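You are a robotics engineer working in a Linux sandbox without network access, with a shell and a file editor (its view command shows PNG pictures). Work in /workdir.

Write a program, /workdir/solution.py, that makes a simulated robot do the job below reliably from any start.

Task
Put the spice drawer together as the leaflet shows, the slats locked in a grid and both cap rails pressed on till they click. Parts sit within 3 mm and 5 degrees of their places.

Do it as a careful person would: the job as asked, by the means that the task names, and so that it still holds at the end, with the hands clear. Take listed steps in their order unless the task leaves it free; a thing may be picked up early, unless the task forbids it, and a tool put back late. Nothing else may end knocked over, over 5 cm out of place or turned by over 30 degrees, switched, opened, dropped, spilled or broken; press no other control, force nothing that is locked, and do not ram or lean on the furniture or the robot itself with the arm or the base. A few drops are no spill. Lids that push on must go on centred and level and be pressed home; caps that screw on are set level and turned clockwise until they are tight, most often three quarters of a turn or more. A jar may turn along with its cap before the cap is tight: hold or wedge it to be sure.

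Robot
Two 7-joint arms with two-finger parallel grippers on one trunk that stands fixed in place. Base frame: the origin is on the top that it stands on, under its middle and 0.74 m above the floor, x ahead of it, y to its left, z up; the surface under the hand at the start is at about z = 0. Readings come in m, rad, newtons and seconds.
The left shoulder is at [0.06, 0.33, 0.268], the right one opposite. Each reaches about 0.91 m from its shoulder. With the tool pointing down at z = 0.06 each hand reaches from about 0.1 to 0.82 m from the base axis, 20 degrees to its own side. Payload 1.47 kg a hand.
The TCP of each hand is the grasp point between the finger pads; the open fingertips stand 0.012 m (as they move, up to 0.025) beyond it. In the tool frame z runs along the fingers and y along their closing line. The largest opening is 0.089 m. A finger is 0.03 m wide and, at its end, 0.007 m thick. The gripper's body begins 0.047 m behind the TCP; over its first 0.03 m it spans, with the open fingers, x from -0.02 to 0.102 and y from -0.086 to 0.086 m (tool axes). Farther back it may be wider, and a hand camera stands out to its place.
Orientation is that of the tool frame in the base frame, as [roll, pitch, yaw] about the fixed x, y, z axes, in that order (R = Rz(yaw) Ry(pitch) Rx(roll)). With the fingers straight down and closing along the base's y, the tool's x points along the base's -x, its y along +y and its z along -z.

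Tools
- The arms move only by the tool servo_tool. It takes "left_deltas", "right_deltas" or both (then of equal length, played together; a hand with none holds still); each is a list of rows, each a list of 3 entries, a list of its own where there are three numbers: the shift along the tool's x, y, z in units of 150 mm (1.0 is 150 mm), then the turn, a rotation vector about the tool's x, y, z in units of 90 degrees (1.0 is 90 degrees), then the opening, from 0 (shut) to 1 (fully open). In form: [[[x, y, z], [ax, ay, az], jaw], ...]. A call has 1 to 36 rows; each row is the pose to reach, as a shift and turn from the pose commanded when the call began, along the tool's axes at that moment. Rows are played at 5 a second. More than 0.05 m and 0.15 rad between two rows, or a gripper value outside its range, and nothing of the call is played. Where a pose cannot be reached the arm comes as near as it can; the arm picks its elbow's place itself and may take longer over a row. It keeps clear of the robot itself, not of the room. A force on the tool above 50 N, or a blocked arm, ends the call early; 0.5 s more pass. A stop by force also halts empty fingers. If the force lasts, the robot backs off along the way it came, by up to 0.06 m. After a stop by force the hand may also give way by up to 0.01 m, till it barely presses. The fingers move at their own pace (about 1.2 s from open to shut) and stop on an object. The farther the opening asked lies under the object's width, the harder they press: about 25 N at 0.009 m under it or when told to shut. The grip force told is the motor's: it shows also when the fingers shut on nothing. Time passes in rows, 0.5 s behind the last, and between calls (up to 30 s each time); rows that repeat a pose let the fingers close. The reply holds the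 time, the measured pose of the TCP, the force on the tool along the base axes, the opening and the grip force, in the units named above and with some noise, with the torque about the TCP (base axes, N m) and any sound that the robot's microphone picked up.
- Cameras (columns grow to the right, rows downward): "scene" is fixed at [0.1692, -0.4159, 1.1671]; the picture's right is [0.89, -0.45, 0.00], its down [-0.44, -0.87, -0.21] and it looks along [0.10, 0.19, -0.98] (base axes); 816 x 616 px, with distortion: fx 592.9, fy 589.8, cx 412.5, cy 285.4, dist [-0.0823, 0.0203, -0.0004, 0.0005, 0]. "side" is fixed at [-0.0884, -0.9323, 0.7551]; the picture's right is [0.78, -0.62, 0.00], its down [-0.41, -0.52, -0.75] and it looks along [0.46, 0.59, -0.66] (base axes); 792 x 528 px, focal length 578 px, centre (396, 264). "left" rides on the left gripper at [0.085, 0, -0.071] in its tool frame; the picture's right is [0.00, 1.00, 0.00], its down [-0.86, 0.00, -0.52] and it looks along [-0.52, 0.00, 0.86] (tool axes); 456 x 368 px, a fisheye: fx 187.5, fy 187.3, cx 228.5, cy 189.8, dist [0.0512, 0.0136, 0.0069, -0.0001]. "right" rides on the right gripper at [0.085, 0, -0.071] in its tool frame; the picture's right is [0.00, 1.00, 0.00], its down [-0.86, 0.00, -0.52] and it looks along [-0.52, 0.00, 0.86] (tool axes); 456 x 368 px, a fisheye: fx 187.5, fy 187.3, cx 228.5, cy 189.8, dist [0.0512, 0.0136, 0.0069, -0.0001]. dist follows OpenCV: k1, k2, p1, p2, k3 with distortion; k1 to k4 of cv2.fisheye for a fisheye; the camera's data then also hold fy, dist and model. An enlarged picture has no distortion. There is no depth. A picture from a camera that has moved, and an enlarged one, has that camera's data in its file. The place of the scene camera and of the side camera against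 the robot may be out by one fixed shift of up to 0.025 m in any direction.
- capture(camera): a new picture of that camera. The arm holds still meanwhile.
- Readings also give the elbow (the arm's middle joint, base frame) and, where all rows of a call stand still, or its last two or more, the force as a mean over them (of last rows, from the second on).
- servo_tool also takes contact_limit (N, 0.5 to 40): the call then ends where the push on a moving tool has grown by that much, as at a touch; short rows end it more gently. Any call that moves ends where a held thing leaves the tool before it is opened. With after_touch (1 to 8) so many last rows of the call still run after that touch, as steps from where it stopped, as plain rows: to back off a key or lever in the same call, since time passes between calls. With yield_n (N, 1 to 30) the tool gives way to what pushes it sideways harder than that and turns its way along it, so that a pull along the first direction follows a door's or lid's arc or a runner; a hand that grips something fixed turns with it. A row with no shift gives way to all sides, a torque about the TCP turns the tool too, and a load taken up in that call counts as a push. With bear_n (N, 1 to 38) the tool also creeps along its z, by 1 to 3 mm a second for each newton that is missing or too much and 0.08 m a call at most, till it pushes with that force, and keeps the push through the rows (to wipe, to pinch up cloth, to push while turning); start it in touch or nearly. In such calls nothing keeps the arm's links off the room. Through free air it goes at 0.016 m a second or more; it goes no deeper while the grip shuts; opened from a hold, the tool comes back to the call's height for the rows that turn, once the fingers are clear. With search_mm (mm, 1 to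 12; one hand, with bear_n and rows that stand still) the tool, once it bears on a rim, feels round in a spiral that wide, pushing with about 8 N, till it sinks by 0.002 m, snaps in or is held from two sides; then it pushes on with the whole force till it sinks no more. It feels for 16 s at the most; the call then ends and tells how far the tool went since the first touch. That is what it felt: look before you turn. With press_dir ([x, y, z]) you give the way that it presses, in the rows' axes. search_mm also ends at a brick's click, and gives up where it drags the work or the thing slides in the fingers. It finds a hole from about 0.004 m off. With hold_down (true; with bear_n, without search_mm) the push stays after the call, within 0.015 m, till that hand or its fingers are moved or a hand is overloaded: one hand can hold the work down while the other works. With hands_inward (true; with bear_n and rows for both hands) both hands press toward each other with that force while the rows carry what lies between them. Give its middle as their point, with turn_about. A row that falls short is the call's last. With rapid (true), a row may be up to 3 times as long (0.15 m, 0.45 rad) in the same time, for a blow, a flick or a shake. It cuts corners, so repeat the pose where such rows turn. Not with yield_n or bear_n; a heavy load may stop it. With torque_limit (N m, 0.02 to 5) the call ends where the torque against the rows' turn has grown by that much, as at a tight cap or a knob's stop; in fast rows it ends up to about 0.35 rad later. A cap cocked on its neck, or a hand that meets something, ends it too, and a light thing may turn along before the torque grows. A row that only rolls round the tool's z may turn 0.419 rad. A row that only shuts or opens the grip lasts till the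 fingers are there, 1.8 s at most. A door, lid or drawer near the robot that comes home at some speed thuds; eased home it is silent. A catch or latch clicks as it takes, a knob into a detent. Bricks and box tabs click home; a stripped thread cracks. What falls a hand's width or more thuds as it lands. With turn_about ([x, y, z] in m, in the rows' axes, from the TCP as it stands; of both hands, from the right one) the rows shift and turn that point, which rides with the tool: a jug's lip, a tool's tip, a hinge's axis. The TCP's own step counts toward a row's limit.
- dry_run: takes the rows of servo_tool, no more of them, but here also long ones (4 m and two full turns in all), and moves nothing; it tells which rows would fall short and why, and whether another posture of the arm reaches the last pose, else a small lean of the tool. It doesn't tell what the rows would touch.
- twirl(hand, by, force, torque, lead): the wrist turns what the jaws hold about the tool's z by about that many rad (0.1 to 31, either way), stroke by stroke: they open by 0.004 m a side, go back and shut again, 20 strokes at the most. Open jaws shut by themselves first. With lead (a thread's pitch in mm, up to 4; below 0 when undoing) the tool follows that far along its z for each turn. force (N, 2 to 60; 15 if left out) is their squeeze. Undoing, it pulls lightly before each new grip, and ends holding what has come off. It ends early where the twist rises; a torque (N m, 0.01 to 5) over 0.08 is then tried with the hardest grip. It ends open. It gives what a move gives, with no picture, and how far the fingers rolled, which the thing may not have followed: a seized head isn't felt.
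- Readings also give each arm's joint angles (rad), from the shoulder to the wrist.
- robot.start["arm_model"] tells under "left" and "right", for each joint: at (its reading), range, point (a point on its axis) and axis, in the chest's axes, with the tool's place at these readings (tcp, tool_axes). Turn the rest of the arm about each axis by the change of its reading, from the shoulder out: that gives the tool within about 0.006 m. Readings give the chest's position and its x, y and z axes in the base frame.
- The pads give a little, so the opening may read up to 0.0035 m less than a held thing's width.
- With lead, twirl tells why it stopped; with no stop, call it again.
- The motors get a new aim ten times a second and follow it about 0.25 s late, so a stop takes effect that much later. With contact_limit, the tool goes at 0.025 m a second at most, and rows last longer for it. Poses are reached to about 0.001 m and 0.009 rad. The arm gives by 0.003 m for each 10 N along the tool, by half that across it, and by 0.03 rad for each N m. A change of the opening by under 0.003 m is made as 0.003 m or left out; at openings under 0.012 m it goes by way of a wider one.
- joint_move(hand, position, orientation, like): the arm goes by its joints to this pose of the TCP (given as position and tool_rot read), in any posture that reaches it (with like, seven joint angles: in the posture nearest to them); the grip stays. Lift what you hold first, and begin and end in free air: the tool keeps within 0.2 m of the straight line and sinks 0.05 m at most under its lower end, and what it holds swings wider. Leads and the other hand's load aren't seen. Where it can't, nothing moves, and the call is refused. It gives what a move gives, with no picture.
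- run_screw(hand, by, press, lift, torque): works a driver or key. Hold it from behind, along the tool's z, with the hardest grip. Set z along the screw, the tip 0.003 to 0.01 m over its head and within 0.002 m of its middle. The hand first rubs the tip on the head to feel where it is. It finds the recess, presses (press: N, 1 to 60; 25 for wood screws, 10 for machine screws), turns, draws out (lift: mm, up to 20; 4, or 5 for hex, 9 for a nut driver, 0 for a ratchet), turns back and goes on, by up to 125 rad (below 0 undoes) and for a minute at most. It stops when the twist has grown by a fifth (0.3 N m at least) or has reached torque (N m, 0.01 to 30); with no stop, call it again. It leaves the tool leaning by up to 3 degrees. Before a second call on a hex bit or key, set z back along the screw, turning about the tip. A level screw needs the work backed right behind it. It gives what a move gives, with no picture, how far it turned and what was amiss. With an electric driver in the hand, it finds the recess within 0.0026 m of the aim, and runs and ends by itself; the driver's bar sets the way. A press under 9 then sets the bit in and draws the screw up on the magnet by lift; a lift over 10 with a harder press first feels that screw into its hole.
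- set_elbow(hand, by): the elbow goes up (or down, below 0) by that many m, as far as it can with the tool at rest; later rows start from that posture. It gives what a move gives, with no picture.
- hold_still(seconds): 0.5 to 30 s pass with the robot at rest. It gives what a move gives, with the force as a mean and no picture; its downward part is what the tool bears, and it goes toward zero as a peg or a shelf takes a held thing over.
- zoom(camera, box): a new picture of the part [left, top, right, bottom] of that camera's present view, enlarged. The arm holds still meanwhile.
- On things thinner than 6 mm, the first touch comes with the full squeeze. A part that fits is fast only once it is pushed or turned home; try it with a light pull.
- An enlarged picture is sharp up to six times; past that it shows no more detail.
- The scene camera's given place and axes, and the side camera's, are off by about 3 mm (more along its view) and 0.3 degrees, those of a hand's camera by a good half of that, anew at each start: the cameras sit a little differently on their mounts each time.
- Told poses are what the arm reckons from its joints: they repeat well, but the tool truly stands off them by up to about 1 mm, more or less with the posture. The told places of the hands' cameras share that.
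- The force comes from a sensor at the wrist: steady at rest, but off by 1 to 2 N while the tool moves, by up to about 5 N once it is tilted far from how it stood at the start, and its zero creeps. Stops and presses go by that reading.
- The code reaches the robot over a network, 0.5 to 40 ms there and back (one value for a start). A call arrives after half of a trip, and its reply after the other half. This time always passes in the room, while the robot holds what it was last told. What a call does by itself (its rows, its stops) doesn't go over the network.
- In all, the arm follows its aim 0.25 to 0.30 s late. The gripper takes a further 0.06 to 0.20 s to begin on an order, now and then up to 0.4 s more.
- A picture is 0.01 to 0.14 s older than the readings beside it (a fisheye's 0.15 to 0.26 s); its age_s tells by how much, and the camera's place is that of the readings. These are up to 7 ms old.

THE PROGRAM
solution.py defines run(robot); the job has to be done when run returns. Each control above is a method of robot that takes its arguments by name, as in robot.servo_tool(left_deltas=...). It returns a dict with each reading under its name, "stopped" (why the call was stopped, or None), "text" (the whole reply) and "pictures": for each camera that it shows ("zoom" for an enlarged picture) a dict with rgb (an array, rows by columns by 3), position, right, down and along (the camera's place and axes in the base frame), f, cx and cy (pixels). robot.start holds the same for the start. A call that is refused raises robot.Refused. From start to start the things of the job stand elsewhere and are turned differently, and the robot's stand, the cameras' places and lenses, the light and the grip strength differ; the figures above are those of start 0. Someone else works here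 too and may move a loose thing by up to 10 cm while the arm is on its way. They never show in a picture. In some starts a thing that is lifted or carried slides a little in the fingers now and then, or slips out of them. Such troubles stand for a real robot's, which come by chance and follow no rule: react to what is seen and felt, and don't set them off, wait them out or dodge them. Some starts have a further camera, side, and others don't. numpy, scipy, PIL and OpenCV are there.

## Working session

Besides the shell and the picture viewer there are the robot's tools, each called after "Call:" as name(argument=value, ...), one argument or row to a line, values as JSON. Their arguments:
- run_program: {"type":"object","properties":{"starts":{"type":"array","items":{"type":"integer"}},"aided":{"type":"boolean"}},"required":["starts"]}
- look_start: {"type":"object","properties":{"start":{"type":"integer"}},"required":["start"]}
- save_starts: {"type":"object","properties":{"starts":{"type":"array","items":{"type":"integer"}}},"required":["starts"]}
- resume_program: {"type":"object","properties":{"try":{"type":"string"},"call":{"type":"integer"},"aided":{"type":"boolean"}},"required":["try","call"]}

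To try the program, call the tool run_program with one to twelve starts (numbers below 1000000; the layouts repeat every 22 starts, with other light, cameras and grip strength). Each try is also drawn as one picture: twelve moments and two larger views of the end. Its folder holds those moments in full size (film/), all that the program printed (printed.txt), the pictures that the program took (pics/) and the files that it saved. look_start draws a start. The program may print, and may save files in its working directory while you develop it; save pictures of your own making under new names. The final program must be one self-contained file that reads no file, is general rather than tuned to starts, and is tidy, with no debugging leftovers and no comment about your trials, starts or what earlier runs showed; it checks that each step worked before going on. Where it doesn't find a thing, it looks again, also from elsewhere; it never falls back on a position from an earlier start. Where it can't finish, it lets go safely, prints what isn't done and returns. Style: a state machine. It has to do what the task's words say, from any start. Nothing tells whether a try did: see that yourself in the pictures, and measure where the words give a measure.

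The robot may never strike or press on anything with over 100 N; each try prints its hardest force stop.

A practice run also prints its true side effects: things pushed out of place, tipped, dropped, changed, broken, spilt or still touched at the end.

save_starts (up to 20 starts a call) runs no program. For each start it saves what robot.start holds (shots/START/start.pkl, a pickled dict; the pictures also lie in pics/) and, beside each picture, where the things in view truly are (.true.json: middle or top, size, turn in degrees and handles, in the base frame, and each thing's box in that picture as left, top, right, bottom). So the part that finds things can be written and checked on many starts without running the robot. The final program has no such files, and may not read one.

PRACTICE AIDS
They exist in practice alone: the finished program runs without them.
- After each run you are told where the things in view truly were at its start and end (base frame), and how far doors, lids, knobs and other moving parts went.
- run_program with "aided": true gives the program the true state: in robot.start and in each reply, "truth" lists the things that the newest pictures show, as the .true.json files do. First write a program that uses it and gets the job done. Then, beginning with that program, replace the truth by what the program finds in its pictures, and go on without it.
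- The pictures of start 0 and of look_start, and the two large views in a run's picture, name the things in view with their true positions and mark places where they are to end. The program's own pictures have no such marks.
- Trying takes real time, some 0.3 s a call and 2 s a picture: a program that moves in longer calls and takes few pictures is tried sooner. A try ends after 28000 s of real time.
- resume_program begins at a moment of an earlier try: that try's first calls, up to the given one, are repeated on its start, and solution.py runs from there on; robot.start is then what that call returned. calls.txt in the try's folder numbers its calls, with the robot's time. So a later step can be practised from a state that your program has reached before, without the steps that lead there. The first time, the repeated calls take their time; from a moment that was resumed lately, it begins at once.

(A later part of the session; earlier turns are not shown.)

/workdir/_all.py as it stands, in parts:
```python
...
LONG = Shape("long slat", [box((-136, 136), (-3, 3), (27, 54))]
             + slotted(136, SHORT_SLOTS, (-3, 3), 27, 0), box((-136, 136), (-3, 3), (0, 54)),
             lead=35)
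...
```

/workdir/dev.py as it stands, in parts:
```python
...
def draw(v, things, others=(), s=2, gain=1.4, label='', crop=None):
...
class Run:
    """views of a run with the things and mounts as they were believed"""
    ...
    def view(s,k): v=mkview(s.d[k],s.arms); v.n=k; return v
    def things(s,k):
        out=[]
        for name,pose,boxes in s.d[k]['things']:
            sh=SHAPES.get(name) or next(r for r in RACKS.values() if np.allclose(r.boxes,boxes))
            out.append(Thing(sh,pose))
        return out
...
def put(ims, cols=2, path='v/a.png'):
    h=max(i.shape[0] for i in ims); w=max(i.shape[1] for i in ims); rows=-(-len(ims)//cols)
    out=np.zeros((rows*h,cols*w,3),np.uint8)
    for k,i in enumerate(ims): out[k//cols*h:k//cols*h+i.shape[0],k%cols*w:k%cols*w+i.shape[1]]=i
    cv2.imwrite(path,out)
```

View /workdir/runs/037_start20/film.png

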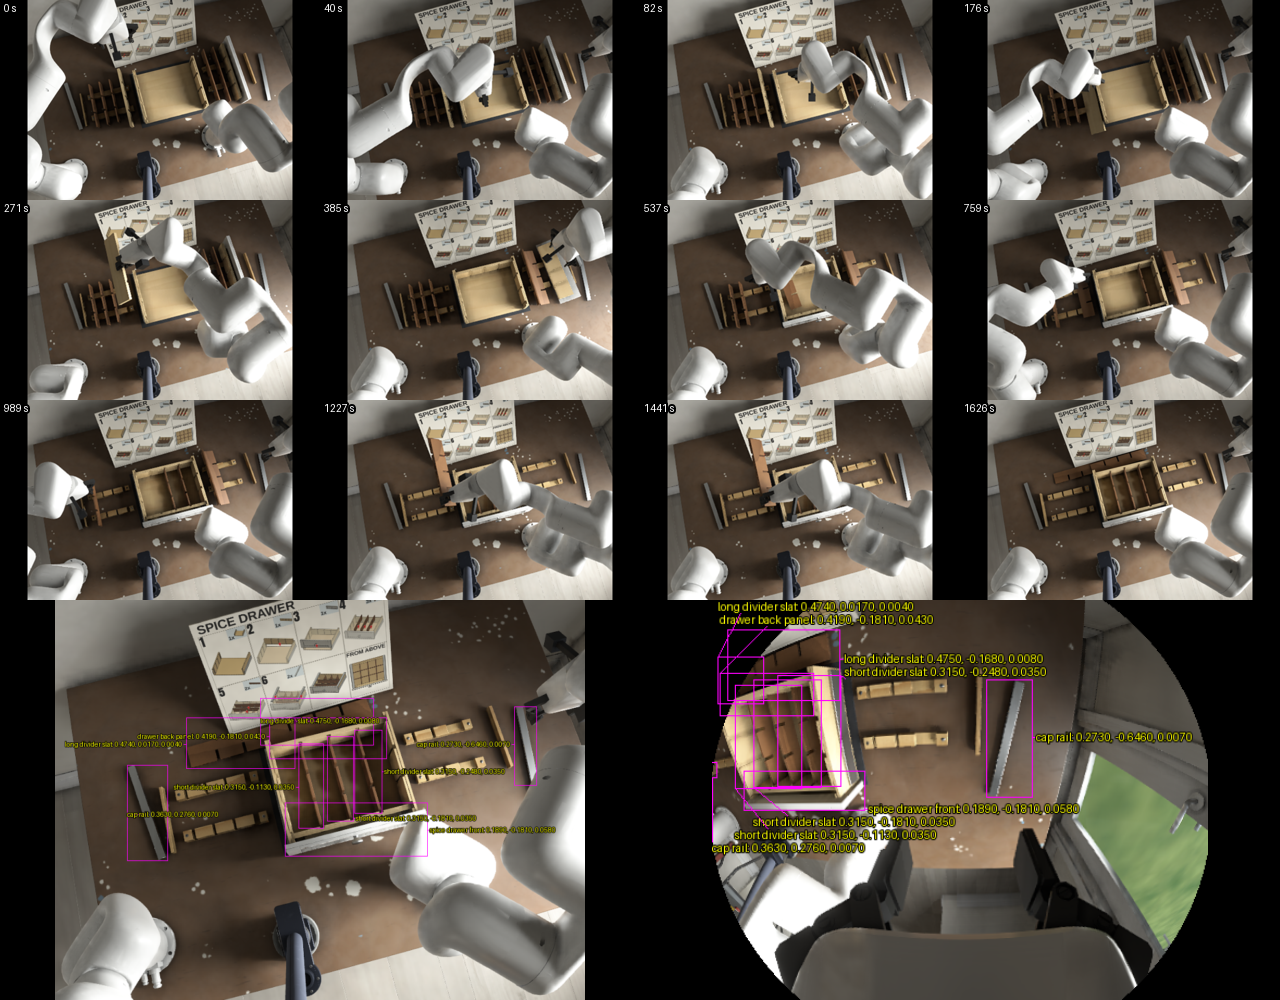

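```bash
cd /workdir; awk 'NR>=455' runs/037_start20/log.txt | cut -c1-230 | sed -n '1,60p' | tail -42; sed -n 1,200p dev.py
```

```text
    fit long slat v110-116 (129.8 -212.0 19.8 | 40.76 5.17 92.55) step [  2.7  -2.2  -1.9 -19.1   9.9  25.5] sup 0.33 end 0.25 n 382 ev -9
    fit long slat v110-116 (163.2 -245.5 63.5 | 142.27 -8.37 -85.04) step [  0.4  -1.5   0.2  21.8 -33.1  18.3] sup 0.33 end 0.20 n 614 ev -15
      misfit [365.7  -2.5]
LOCATE [the far long slat] call 571 t=1178 cpu=172
    fit long slat v117-117 (333.7 -369.8 25.1 | 89.99 -0.13 -5.34) step [-0.4 -0.3  0.2 -0.1 -0.6  3.2] sup 0.81 end 0.68 n 227 ev 105
PICK [the far long slat] call 574 t=1204 cpu=173
    grasp right q 3 along 110 open 78 w 54.4 (110.0 12.1 27.0 | 90.00 0.00 0.00)
HAND_OVER [the far long slat] call 580 t=1214 cpu=173
    fit long slat v118-118 (375.6 -23.9 237.9 | 44.91 0.74 179.60) step [ -0.6   0.9   0.5   0.7  -0.5 -14.5] sup 0.63 end 0.55 n 217 ev 60
    grasp right q 3 along 110 open 78 w 54.4 (110.0 12.1 27.0 | 90.00 0.00 0.00)
HAND_OVER [the far long slat] call 593 t=1249 cpu=175
    fit long slat v119-119 (376.3 -23.7 237.4 | 44.97 0.69 179.59) step [-0.9 -0.   0.3  0.1 -0.8  0.5] sup 0.64 end 0.22 n 118 ev 34
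    grasp right q 3 along 110 open 78 w 54.1 (110.0 12.1 27.0 | 90.00 0.00 0.00)
HAND_OVER [the far long slat] call 607 t=1280 cpu=177
    fit long slat v120-120 (375.7 -23.6 237.3 | 44.91 0.65 179.60) step [-0.6  0.1  0.3 -0.1 -1.8  1.7] sup 0.59 end 0.23 n 118 ev 28
    grasp right q 3 along 110 open 78 w 54.1 (110.0 12.1 27.0 | 90.00 0.00 0.00)
HAND_OVER [the far long slat] call 621 t=1311 cpu=178
    fit long slat v121-121 (375.8 -23.6 237.4 | 44.90 0.67 179.69) step [-0.7  0.1  0.2 -0.1 -0.5  2.6] sup 0.60 end 0.23 n 118 ev 30
    grasp right q 3 along 110 open 78 w 54.1 (110.0 12.1 27.0 | 90.00 0.00 0.00)
HAND_OVER [the far long slat] call 635 t=1342 cpu=179
    fit long slat v122-122 (375.9 -24.2 236.4 | 44.98 0.39 179.51) step [-0.8 -0.2 -0.8  0.2 -6.1  3.8] sup 0.57 end 0.14 n 118 ev 26
    grasp right q 3 along 110 open 78 w 54.1 (110.0 12.1 27.0 | 90.00 0.00 0.00)
HAND_OVER [the far long slat] call 649 t=1374 cpu=181
    fit long slat v123-123 (375.9 -23.9 236.8 | 44.91 0.43 179.65) step [-0.6  0.  -0.4 -0.  -3.9  5.1] sup 0.57 end 0.05 n 118 ev 26
    grasp right q 3 along 110 open 78 w 54.1 (110.0 12.1 27.0 | 90.00 0.00 0.00)
HAND_OVER [the far long slat] call 663 t=1404 cpu=182
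    fit long slat v124-124 (376.3 -23.3 237.1 | 44.94 0.49 179.82) step [-1.1 -0.4  0.1  0.5 -1.   6.4] sup 0.58 end 0.19 n 118 ev 27
    grasp right q 3 along 110 open 78 w 54.1 (110.0 12.1 27.0 | 90.00 0.00 0.00)
HAND_OVER [the far long slat] call 677 t=1436 cpu=183
    fit long slat v125-125 (376.3 -23.7 236.4 | 44.91 0.37 179.72) step [-1.1 -0.6 -0.4 -0.1 -3.7  6.6] sup 0.58 end 0.65 n 130 ev 30
    grasp right q 3 along 110 open 78 w 54.1 (110.0 12.1 27.0 | 90.00 0.00 0.00)
HAND_OVER [the far long slat] call 691 t=1467 cpu=185
    fit long slat v126-126 (379.1 -23.3 236.8 | 45.02 0.01 179.65) step [-3.6 -0.   0.3  0.  -2.5  0.8] sup 0.59 end 0.48 n 120 ev 29
    grasp right q 3 along 110 open 78 w 54.1 (110.0 12.1 27.0 | 90.00 0.00 0.00)
HAND_OVER [the far long slat] call 705 t=1498 cpu=186
    fit long slat v127-127 (378.3 -23.8 236.6 | 45.02 -0.06 179.67) step [-0.5  0.1  0.  -0.1 -0.6  1.1] sup 0.56 end 0.45 n 120 ev 26
    grasp right q 3 along 110 open 78 w 54.1 (110.0 12.1 27.0 | 90.00 0.00 0.00)
HAND_OVER [the far long slat] call 719 t=1529 cpu=188
    fit long slat v128-128 (377.6 -23.1 236.6 | 45.03 -0.15 179.68) step [ 0.2 -0.2 -0.1  0.3 -0.3  2. ] sup 0.54 end 0.48 n 120 ev 23
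    grasp right q 3 along 110 open 78 w 54.1 (110.0 12.1 27.0 | 90.00 0.00 0.00)
HAND_OVER [the far long slat] call 733 t=1560 cpu=189
    fit long slat v129-129 (377.8 -23.1 236.3 | 45.04 -0.14 179.73) step [-0.3 -0.2 -0.2  0.2  0.1 -0.2] sup 0.56 end 0.49 n 120 ev 26
"""dev harness: loads src/*.py into this module"""
import glob, pickle, sys, time, json, os
exec(compile(''.join(open(f).read() for f in sorted(glob.glob('/workdir/src/*.py'))), '/workdir/_all.py', 'exec'))
open('/workdir/_all.py','w').write(''.join(open(f).read() for f in sorted(glob.glob('/workdir/src/*.py'))))
from view import tile
np.set_printoptions(precision=4, suppress=True, linewidth=170)
class FakeArm:
    def __init__(s, name): s.name=name; s.mount=np.eye(4)
def mkview(d, arms):
    v=View.__new__(View); v.arm=arms[d['arm']]; v.told=d['told']; v.focal=d['focal']; v.centre=d['centre']; v.rgb=d['rgb']
    v.image=d['rgb'].astype(np.float32); v.size=np.array(v.image.shape[1::-1]); v.gripper=d['gripper']; v.tag=d.get('tag'); return v
def loadviews(path):
    arms={n:FakeArm(n) for n in ('left','right')}
    return [mkview(d,arms) for d in pickle.load(open(path,'rb'))], arms
def draw(v, things, others=(), s=2, gain=1.4, label='', crop=None):
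    im=v.image[:,:,::-1]
    im=(255*(im/255.)**(1/gain)).astype(np.uint8)
    im=cv2.resize(im,None,fx=s,fy=s,interpolation=cv2.INTER_CUBIC)
    cols=[(0,255,0),(255,255,0),(0,0,255),(255,0,255),(0,255,255),(255,128,0)]
    for k,t in enumerate(things):
        idx=v.visible(t,[o for o in list(things)+list(others) if o is not t])
        px=(v.project(apply(t.pose,t.shape.points[idx]))[0]+0.5)*s-0.5
        for p in px: cv2.circle(im,(int(p[0]*16),int(p[1]*16)),10,cols[k%6],-1,cv2.LINE_AA,4)
    cv2.putText(im,label,(2,14),0,0.5,(0,255,0),1)
    if crop is not None: im=im[crop[1]*s:crop[3]*s,crop[0]*s:crop[2]*s]
    return im
def upright(x,y,z,yaw): return pose_of((x,y,z),(0,0,np.radians(yaw)))
def true_things(start):
    T={}
    for f in glob.glob(f'/workdir/shots/{start%22}/pics/*.true.json'):
        j=json.load(open(f)); j=j if isinstance(j,list) else j.get('things')
        for t in j: T[(t['name'],tuple(t['centre']))]=t
    return list(T.values())
def thing_from_truth(t):
    n=t['name']; c=np.array(t['centre']); yaw=t['yaw']
    sh={'drawer frame':FRAME,'drawer back panel':BACK,'spice drawer front':FRONT,'short divider slat':SHORT,'long divider slat':LONG,'cap rail':RAIL}.get(n)
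    if sh is None: return None
    return sh,c,yaw
def show(p): return '(%.1f %.1f %.1f | %.2f %.2f %.2f)'%(*(p[:3,3]*1000),*Rotation.from_matrix(p[:3,:3]).as_euler('xyz',degrees=True))
def scene_of(start):
    out=[]
    for t in true_things(start):
        r=thing_from_truth(t)
        if r is None: continue
        sh,c,yaw=r
        if sh in (FRAME,RAIL): yaw+=90
        p=upright(*c,yaw)@pose_of(-sh.middle)
        out.append(Thing(sh,p))
    out+= [Thing(BATTEN,upright(0.33,0.229,0,0)),Thing(BATTEN,upright(0.33,-0.590,0,0))]
    out+=[Thing(RACKS[t.shape],t.pose) for t in out if t.shape in RACKS and t.pose[2,3]>0.003]
    return out
SHAPES={s.name:s for s in (FRAME,BACK,FRONT,SHORT,LONG,RAIL,BATTEN,LEAFLET)}
class Run:
    """views of a run with the things and mounts as they were believed"""
        s.d=pickle.load(open(path+'/data.pkl','rb')); s.arms={n:FakeArm(n) for n in ('left','right')}
        for d in s.d: s.arms[d['arm']].mount=d['mount']
    def view(s,k): v=mkview(s.d[k],s.arms); v.n=k; return v
    def things(s,k):
        out=[]
        for name,pose,boxes in s.d[k]['things']:
            sh=SHAPES.get(name) or next(r for r in RACKS.values() if np.allclose(r.boxes,boxes))
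            out.append(Thing(sh,pose))
        return out
    def tags(s,tag): return [k for k,d in enumerate(s.d) if d['tag']==tag]
def put(ims, cols=2, path='v/a.png'):
    h=max(i.shape[0] for i in ims); w=max(i.shape[1] for i in ims); rows=-(-len(ims)//cols)
    out=np.zeros((rows*h,cols*w,3),np.uint8)
    for k,i in enumerate(ims): out[k//cols*h:k//cols*h+i.shape[0],k%cols*w:k%cols*w+i.shape[1]]=i
    cv2.imwrite(path,out)
```

```bash
cd /workdir; python - <<'E'
from dev import *
r=Run('runs/037_start20'); ims=[]
for k in (112,117,118,119):
    v=r.view(k); T=r.things(k); L=[t for t in T if t.shape is LONG]
    im=draw(v,L,T,s=1,label=str(k)); f=640/im.shape[1]; ims.append(cv2.resize(im,None,fx=f,fy=f))
put(ims)
E
```

```text
(no output)
```

View /workdir/v/a.png

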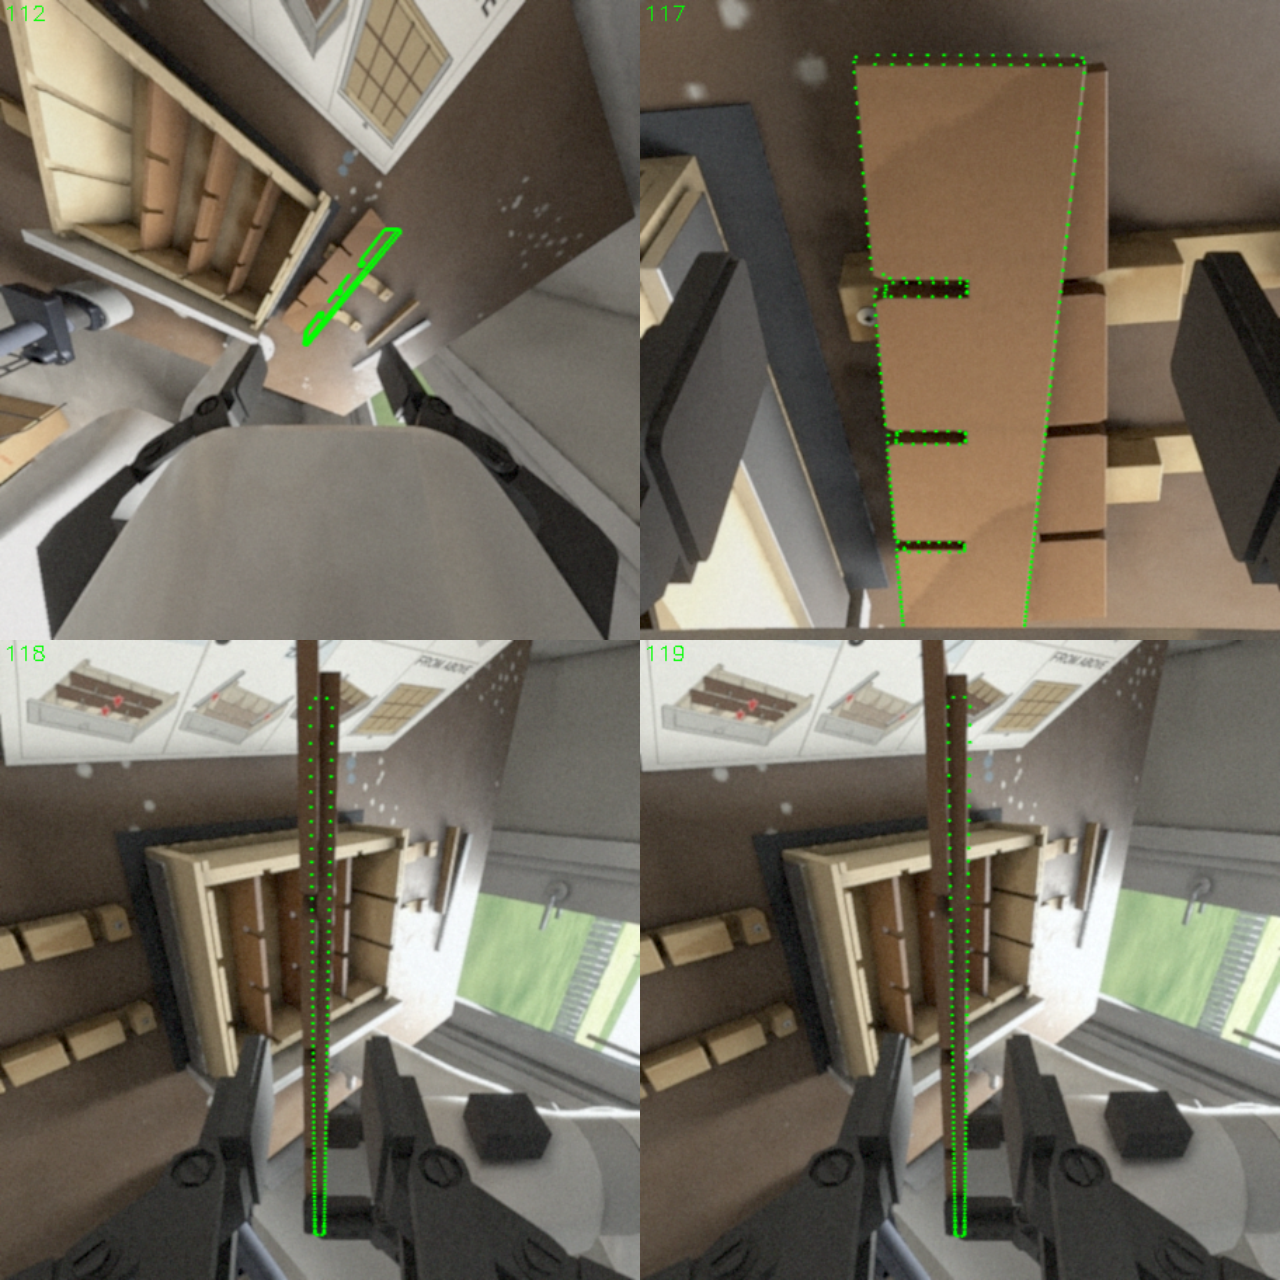

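```bash
cd /workdir; awk 'NR>=392' runs/037_start5/log.txt | grep -v "sup 0.[0-4]" | cut -c1-200 | head -90
```

```text
CHOOSE [the right cap rail] call 559 t=1144 cpu=140
LOCATE [the right cap rail] call 559 t=1144 cpu=140
    fit cap rail v113-113 (309.4 -652.5 1.2 | -0.00 0.48 -29.70) step [-2.2  0.2  0.2  0.  -0.1  3.2] sup 0.90 end 0.47 n 128 ev 71
PICK [the right cap rail] call 562 t=1152 cpu=141
    grasp right q 0 along 10 open 42 w 18.0 (10.0 0.0 24.3 | 180.00 0.00 -0.00)
ALIGN [the right cap rail] call 568 t=1162 cpu=141
    FORCED DROP 1 23 (308.8 -652.4 49.3 | -0.03 0.48 -29.91)
    ** Dropped ['(279.8 559.9 329.8 | -179.91 -0.11 0.11)', '(318.0 -658.0 128.2 | 179.97 0.40 -29.91)']
SEARCH [the right cap rail] call 570 t=1165 cpu=141
    fit frame v114-120 (315.5 -181.4 -0.0 | -0.00 -0.00 0.06) step [ 0.1 -0.6 -0.  -0.  -0.   1.1] sup 0.70 end 0.56 n 569 ev 201
    fit leaflet v114-120 (496.1 -207.2 3.3 | -30.00 0.27 -86.80) step [ 0.2  0.6 -1.4 -0.2  2.2  5.6] sup 0.84 end 0.85 n 361 ev 177
    fit cap rail v114-120 (307.1 -653.7 5.2 | -9.23 0.37 -29.50) step [  -3.7   -0.9    4.1 -161.1   -2.4    6.6] sup 0.70 end 0.46 n 1343 ev 469
    fit cap rail v114-120 (311.1 -656.2 5.5 | -10.99 -0.15 -29.43) step [  0.2  -0.1   0.3 -30.7  -9.2  -0.5] sup 0.71 end 0.48 n 1343 ev 483
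    fit cap rail v114-120 (314.4 -647.6 5.4 | 78.65 -0.09 -29.54) step [-1.3 -5.3 -2.  -6.3 -1.6 -1.4] sup 0.75 end 0.47 n 1572 ev 623
    fit cap rail v114-120 (310.5 -652.3 19.7 | 168.65 -0.15 -29.49) step [-2.4 -0.3 -0.6 -6.3 -0.2  1.1] sup 0.50 end 0.41 n 2674 ev 413
    fit cap rail v114-120 (307.1 -659.7 7.3 | -101.44 -0.16 -29.61) step [-1.7  6.2  1.8 -7.9  3.   0.4] sup 0.67 end 0.55 n 2040 ev 652
    fit cap rail v114-120 (314.6 -646.0 6.0 | 89.99 -0.04 -29.65) step [-0.7 -0.6  0.4 -0.2 -1.9 -0.7] sup 0.62 end 0.46 n 1688 ev 457
      misfit [405.4 -85.9]
LOCATE [the right cap rail] call 590 t=1198 cpu=154
    fit cap rail v121-121 (314.1 -648.0 9.7 | 79.67 -0.13 -29.43) step [-0.1  0.5  0.7 17.8  1.7  1.1] sup 0.64 end 0.43 n 199 ev 58
PICK [the right cap rail] call 593 t=1220 cpu=155
    grasp right q 3 along 70 open 38 w 38.1 (70.0 19.5 7.0 | 90.00 0.00 0.00)
SEARCH [the right cap rail] call 600 t=1232 cpu=155
    fit frame v122-128 (315.5 -181.4 -0.0 | -0.00 -0.00 0.11) step [ 0.   0.  -0.  -0.  -0.   0.9] sup 0.72 end 0.59 n 564 ev 206
    fit leaflet v122-128 (496.7 -206.7 2.6 | -29.55 0.31 -86.83) step [-0.1  0.3 -1.6  7.5  3.2  5.5] sup 0.86 end 0.82 n 352 ev 178
    fit cap rail v122-128 (307.4 -653.2 4.9 | -7.99 0.41 -29.52) step [  -3.7   -0.5    3.8 -139.4   -1.7    6.3] sup 0.71 end 0.47 n 1344 ev 479
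    fit cap rail v122-128 (311.3 -655.6 5.4 | -9.70 -0.10 -29.48) step [  0.1  -0.1   0.5 -29.8  -8.8  -0.7] sup 0.71 end 0.48 n 1343 ev 483
    fit cap rail v122-128 (313.7 -646.8 4.5 | 78.64 -0.06 -29.53) step [ -2.3  -6.2  -1.9 -29.1  -0.8  -0.8] sup 0.75 end 0.55 n 1573 ev 629
    fit cap rail v122-128 (310.4 -652.0 19.4 | 169.58 -0.11 -29.53) step [ -2.6  -0.3  -0.2 -12.6   0.1   0.9] sup 0.51 end 0.44 n 2611 ev 426
    fit cap rail v122-128 (306.8 -659.1 6.6 | -101.44 -0.11 -29.57) step [ -2.2   6.9   1.6 -30.4   1.6   0.1] sup 0.67 end 0.60 n 2040 ev 658
    fit cap rail v122-128 (313.9 -645.0 5.5 | 89.99 -0.07 -29.58) step [-0.7 -0.3  0.3 -0.1 -0.9  0.2] sup 0.62 end 0.49 n 1690 ev 456
      misfit [404.7 -86. ]
LOCATE [the right cap rail] call 620 t=1265 cpu=166
    fit cap rail v129-129 (313.9 -645.9 8.8 | 78.98 -0.07 -29.61) step [-0.2  0.  -0.9  5.9 -1.4 -0.1] sup 0.61 end 0.44 n 197 ev 50
PICK [the right cap rail] call 623 t=1284 cpu=166
    grasp right q 3 along 55 open 38 w 38.1 (55.0 19.5 7.0 | 90.00 0.00 0.00)
SEARCH [the right cap rail] call 630 t=1296 cpu=166
    fit frame v130-136 (315.0 -181.2 0.0 | -0.00 -0.00 0.17) step [-0.5  0.2  0.  -0.  -0.   1. ] sup 0.66 end 0.53 n 730 ev 229
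    fit leaflet v130-136 (496.6 -206.3 2.6 | -29.69 0.34 -86.77) step [-0.5  0.7 -1.7  5.   3.2  6.7] sup 0.83 end 0.80 n 447 ev 214
    fit cap rail v130-136 (307.8 -652.1 4.9 | -8.20 0.28 -29.46) step [  -3.9    0.8    3.8 -143.1   -4.     7.1] sup 0.70 end 0.42 n 1343 ev 470
    fit cap rail v130-136 (311.6 -654.4 5.5 | -10.10 -0.35 -29.38) step [  2.9  -0.    0.6 -33.  -11.1  -0.4] sup 0.71 end 0.48 n 1343 ev 485
    fit cap rail v130-136 (314.0 -645.4 4.9 | 78.43 -0.17 -29.47) step [ -2.4  -5.8  -2.  -25.8  -0.9  -3.3] sup 0.73 end 0.59 n 1573 ev 601
    fit cap rail v130-136 (311.2 -650.9 19.7 | 169.40 -0.26 -29.47) step [-2.  -0.3 -0.5 -8.8 -1.8  1.3] sup 0.52 end 0.45 n 2613 ev 435
    fit cap rail v130-136 (307.5 -658.0 7.2 | -101.81 -0.20 -29.50) step [ -1.8   6.5   1.7 -29.9   1.4   2.9] sup 0.64 end 0.59 n 2040 ev 582
    fit cap rail v130-136 (314.6 -643.9 5.6 | 89.99 -0.05 -29.55) step [-0.2 -0.5  0.3 -0.1 -1.4 -2.1] sup 0.62 end 0.55 n 1689 ev 452
      misfit [403.5 -85.5]
LOCATE [the right cap rail] call 650 t=1329 cpu=178
    fit cap rail v137-137 (315.3 -646.6 9.9 | 79.52 -0.19 -29.37) step [ 1.7  0.5  0.6 19.1  1.6  0.7] sup 0.59 end 0.38 n 205 ev 50
PICK [the right cap rail] call 653 t=1349 cpu=178
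    grasp right q 3 along 90 open 38 w 38.1 (90.0 19.5 7.0 | 90.00 0.00 0.00)
SEARCH [the right cap rail] call 660 t=1360 cpu=178
    fit frame v138-144 (314.6 -181.4 -0.0 | -0.00 0.00 0.33) step [-0.4 -0.2 -0.  -0.   0.   2.9] sup 0.68 end 0.56 n 745 ev 247
    fit leaflet v138-144 (496.5 -207.0 2.7 | -29.57 0.26 -86.83) step [ 0.1  0.2 -1.6  7.2  2.4  5. ] sup 0.85 end 0.80 n 437 ev 220
    fit cap rail v138-144 (308.3 -652.0 4.4 | -7.93 0.42 -29.42) step [  -3.4    1.     3.2 -138.3   -1.8    7.9] sup 0.70 end 0.46 n 1344 ev 466
    fit cap rail v138-144 (308.2 -652.1 4.7 | -9.35 0.39 -29.40) step [ -4.5  -0.    0.3 -24.9  -0.4   0.3] sup 0.70 end 0.45 n 1343 ev 465
    fit cap rail v138-144 (313.8 -645.1 4.1 | 78.59 0.22 -29.44) step [  1.4  -5.6  -1.7 -60.7  -0.9   3.2] sup 0.73 end 0.59 n 1572 ev 595
    fit cap rail v138-144 (310.8 -650.4 18.8 | 169.74 0.18 -29.43) step [  1.3  -0.3  -0.6 -40.8   4.    0.8] sup 0.51 end 0.41 n 2611 ev 415
    fit cap rail v138-144 (307.0 -657.5 6.2 | -101.63 0.19 -29.44) step [  1.6   6.4   1.4 -64.6   1.   -3.8] sup 0.64 end 0.69 n 2040 ev 597
    fit cap rail v138-144 (314.9 -643.8 5.0 | 90.00 0.18 -29.48) step [ 0.3 -0.3  0.2 -0.1 -0.7  0.7] sup 0.62 end 0.56 n 1689 ev 449
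      misfit [403.3 -85.3]
LOCATE [the right cap rail] call 680 t=1393 cpu=189
    fit cap rail v145-145 (314.1 -644.0 9.1 | 79.06 0.25 -29.57) step [-0.3  0.  -1.1  8.1 -2.1 -0.9] sup 0.61 end 0.54 n 196 ev 51
PICK [the right cap rail] call 683 t=1412 cpu=189
    grasp right q 3 along 40 open 38 w 38.1 (40.0 19.5 7.0 | 90.00 0.00 0.00)
SEARCH [the right cap rail] call 690 t=1424 cpu=189
    fit frame v146-152 (314.7 -181.0 -0.0 | -0.00 -0.00 0.29) step [ 0.   0.4 -0.  -0.  -0.  -0.7] sup 0.65 end 0.51 n 763 ev 229
    fit leaflet v146-152 (496.3 -206.9 3.0 | -29.59 0.28 -86.82) step [-0.1 -0.1 -1.4  6.8  2.7  5.5] sup 0.83 end 0.81 n 451 ev 218
    fit cap rail v146-152 (309.4 -650.3 4.4 | -7.23 0.35 -29.29) step [  -3.4    2.9    3.3 -126.2   -3.    10.3] sup 0.71 end 0.47 n 1283 ev 467
    fit cap rail v146-152 (312.9 -652.6 5.1 | -9.69 -0.32 -29.20) step [  2.6  -0.1   0.6 -42.8 -11.9  -0.3] sup 0.70 end 0.48 n 1343 ev 476
    fit cap rail v146-152 (315.2 -643.6 4.5 | 78.62 -0.21 -29.30) step [ -2.4  -5.9  -2.  -29.5  -1.3  -2.2] sup 0.72 end 0.58 n 1572 ev 577
    fit cap rail v146-152 (312.4 -649.0 19.2 | 169.30 -0.28 -29.31) step [ -2.1  -0.4  -0.4 -17.6  -1.    1.6] sup 0.51 end 0.46 n 2674 ev 415
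    fit cap rail v146-152 (308.5 -656.0 6.6 | -101.46 -0.21 -29.32) step [ -2.1   6.5   1.7 -30.9   1.7   2.3] sup 0.62 end 0.64 n 2040 ev 558
    fit cap rail v146-152 (315.7 -642.1 5.3 | 89.99 -0.09 -29.36) step [-0.3 -0.4  0.4 -0.1 -1.1 -2.1] sup 0.60 end 0.57 n 1688 ev 423
      misfit [401.7 -85.3]
LOCATE [the right cap rail] call 710 t=1457 cpu=200
    fit cap rail v153-153 (316.1 -643.2 9.1 | 79.04 -0.22 -29.28) step [ 0.6 -0.  -0.8  7.3  0.2  0.2] sup 0.63 end 0.17 n 124 ev 35
SEARCH [the right cap rail] call 713 t=1476 cpu=200
    fit frame v154-160 (314.7 -181.1 0.0 | -0.00 -0.00 0.29) step [ 0.  -0.1  0.  -0.  -0.  -0. ] sup 0.66 end 0.52 n 764 ev 235
    fit leaflet v154-160 (496.2 -207.5 3.5 | -29.63 0.21 -86.85) step [ 0.5 -0.3 -1.1  6.2  1.8  4.4] sup 0.82 end 0.79 n 452 ev 214
    fit cap rail v154-160 (309.3 -650.3 4.7 | -6.33 0.47 -29.24) step [  -3.4    2.8    3.6 -110.5   -0.9   11.2] sup 0.72 end 0.44 n 1344 ev 491
    fit cap rail v154-160 (308.6 -650.3 5.7 | -9.44 0.33 -29.23) step [ -2.2  -0.1   0.9 -54.2  -2.3  -0.1] sup 0.70 end 0.46 n 1343 ev 476
    fit cap rail v154-160 (314.5 -643.4 5.1 | 78.52 0.27 -29.29) step [  1.1  -5.1  -1.5 -89.9  -1.4   3.3] sup 0.74 end 0.60 n 1572 ev 606
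    fit cap rail v154-160 (311.8 -648.9 19.7 | 169.90 0.22 -29.31) step [  1.4  -0.3  -1.2 -65.8   4.2   1.9] sup 0.51 end 0.41 n 2610 ev 429
    fit cap rail v154-160 (307.6 -655.7 7.7 | -102.83 0.24 -29.31) step [   1.1    5.4    1.  -113.5    1.9   -3.7] sup 0.63 end 0.58 n 1981 ev 561
    fit cap rail v154-160 (315.7 -642.2 6.0 | 89.99 0.28 -29.36) step [ 0.4 -0.3  0.3 -0.1 -1.2 -0.2] sup 0.60 end 0.49 n 1688 ev 421
      misfit [401.6 -85.1]
LOCATE [the right cap rail] call 733 t=1510 cpu=211
    fit cap rail v161-161 (315.4 -642.6 9.2 | 78.89 0.24 -29.39) step [ 0.3 -0.  -1.1  6.5 -1.8  0.1] sup 0.62 end 0.05 n 124 ev 34
SEARCH [the right cap rail] call 736 t=1530 cpu=212
    fit frame v162-168 (314.7 -181.1 -0.0 | -0.00 -0.00 0.31) step [ 0.  -0.  -0.  -0.  -0.   0.4] sup 0.65 end 0.52 n 760 ev 229
```

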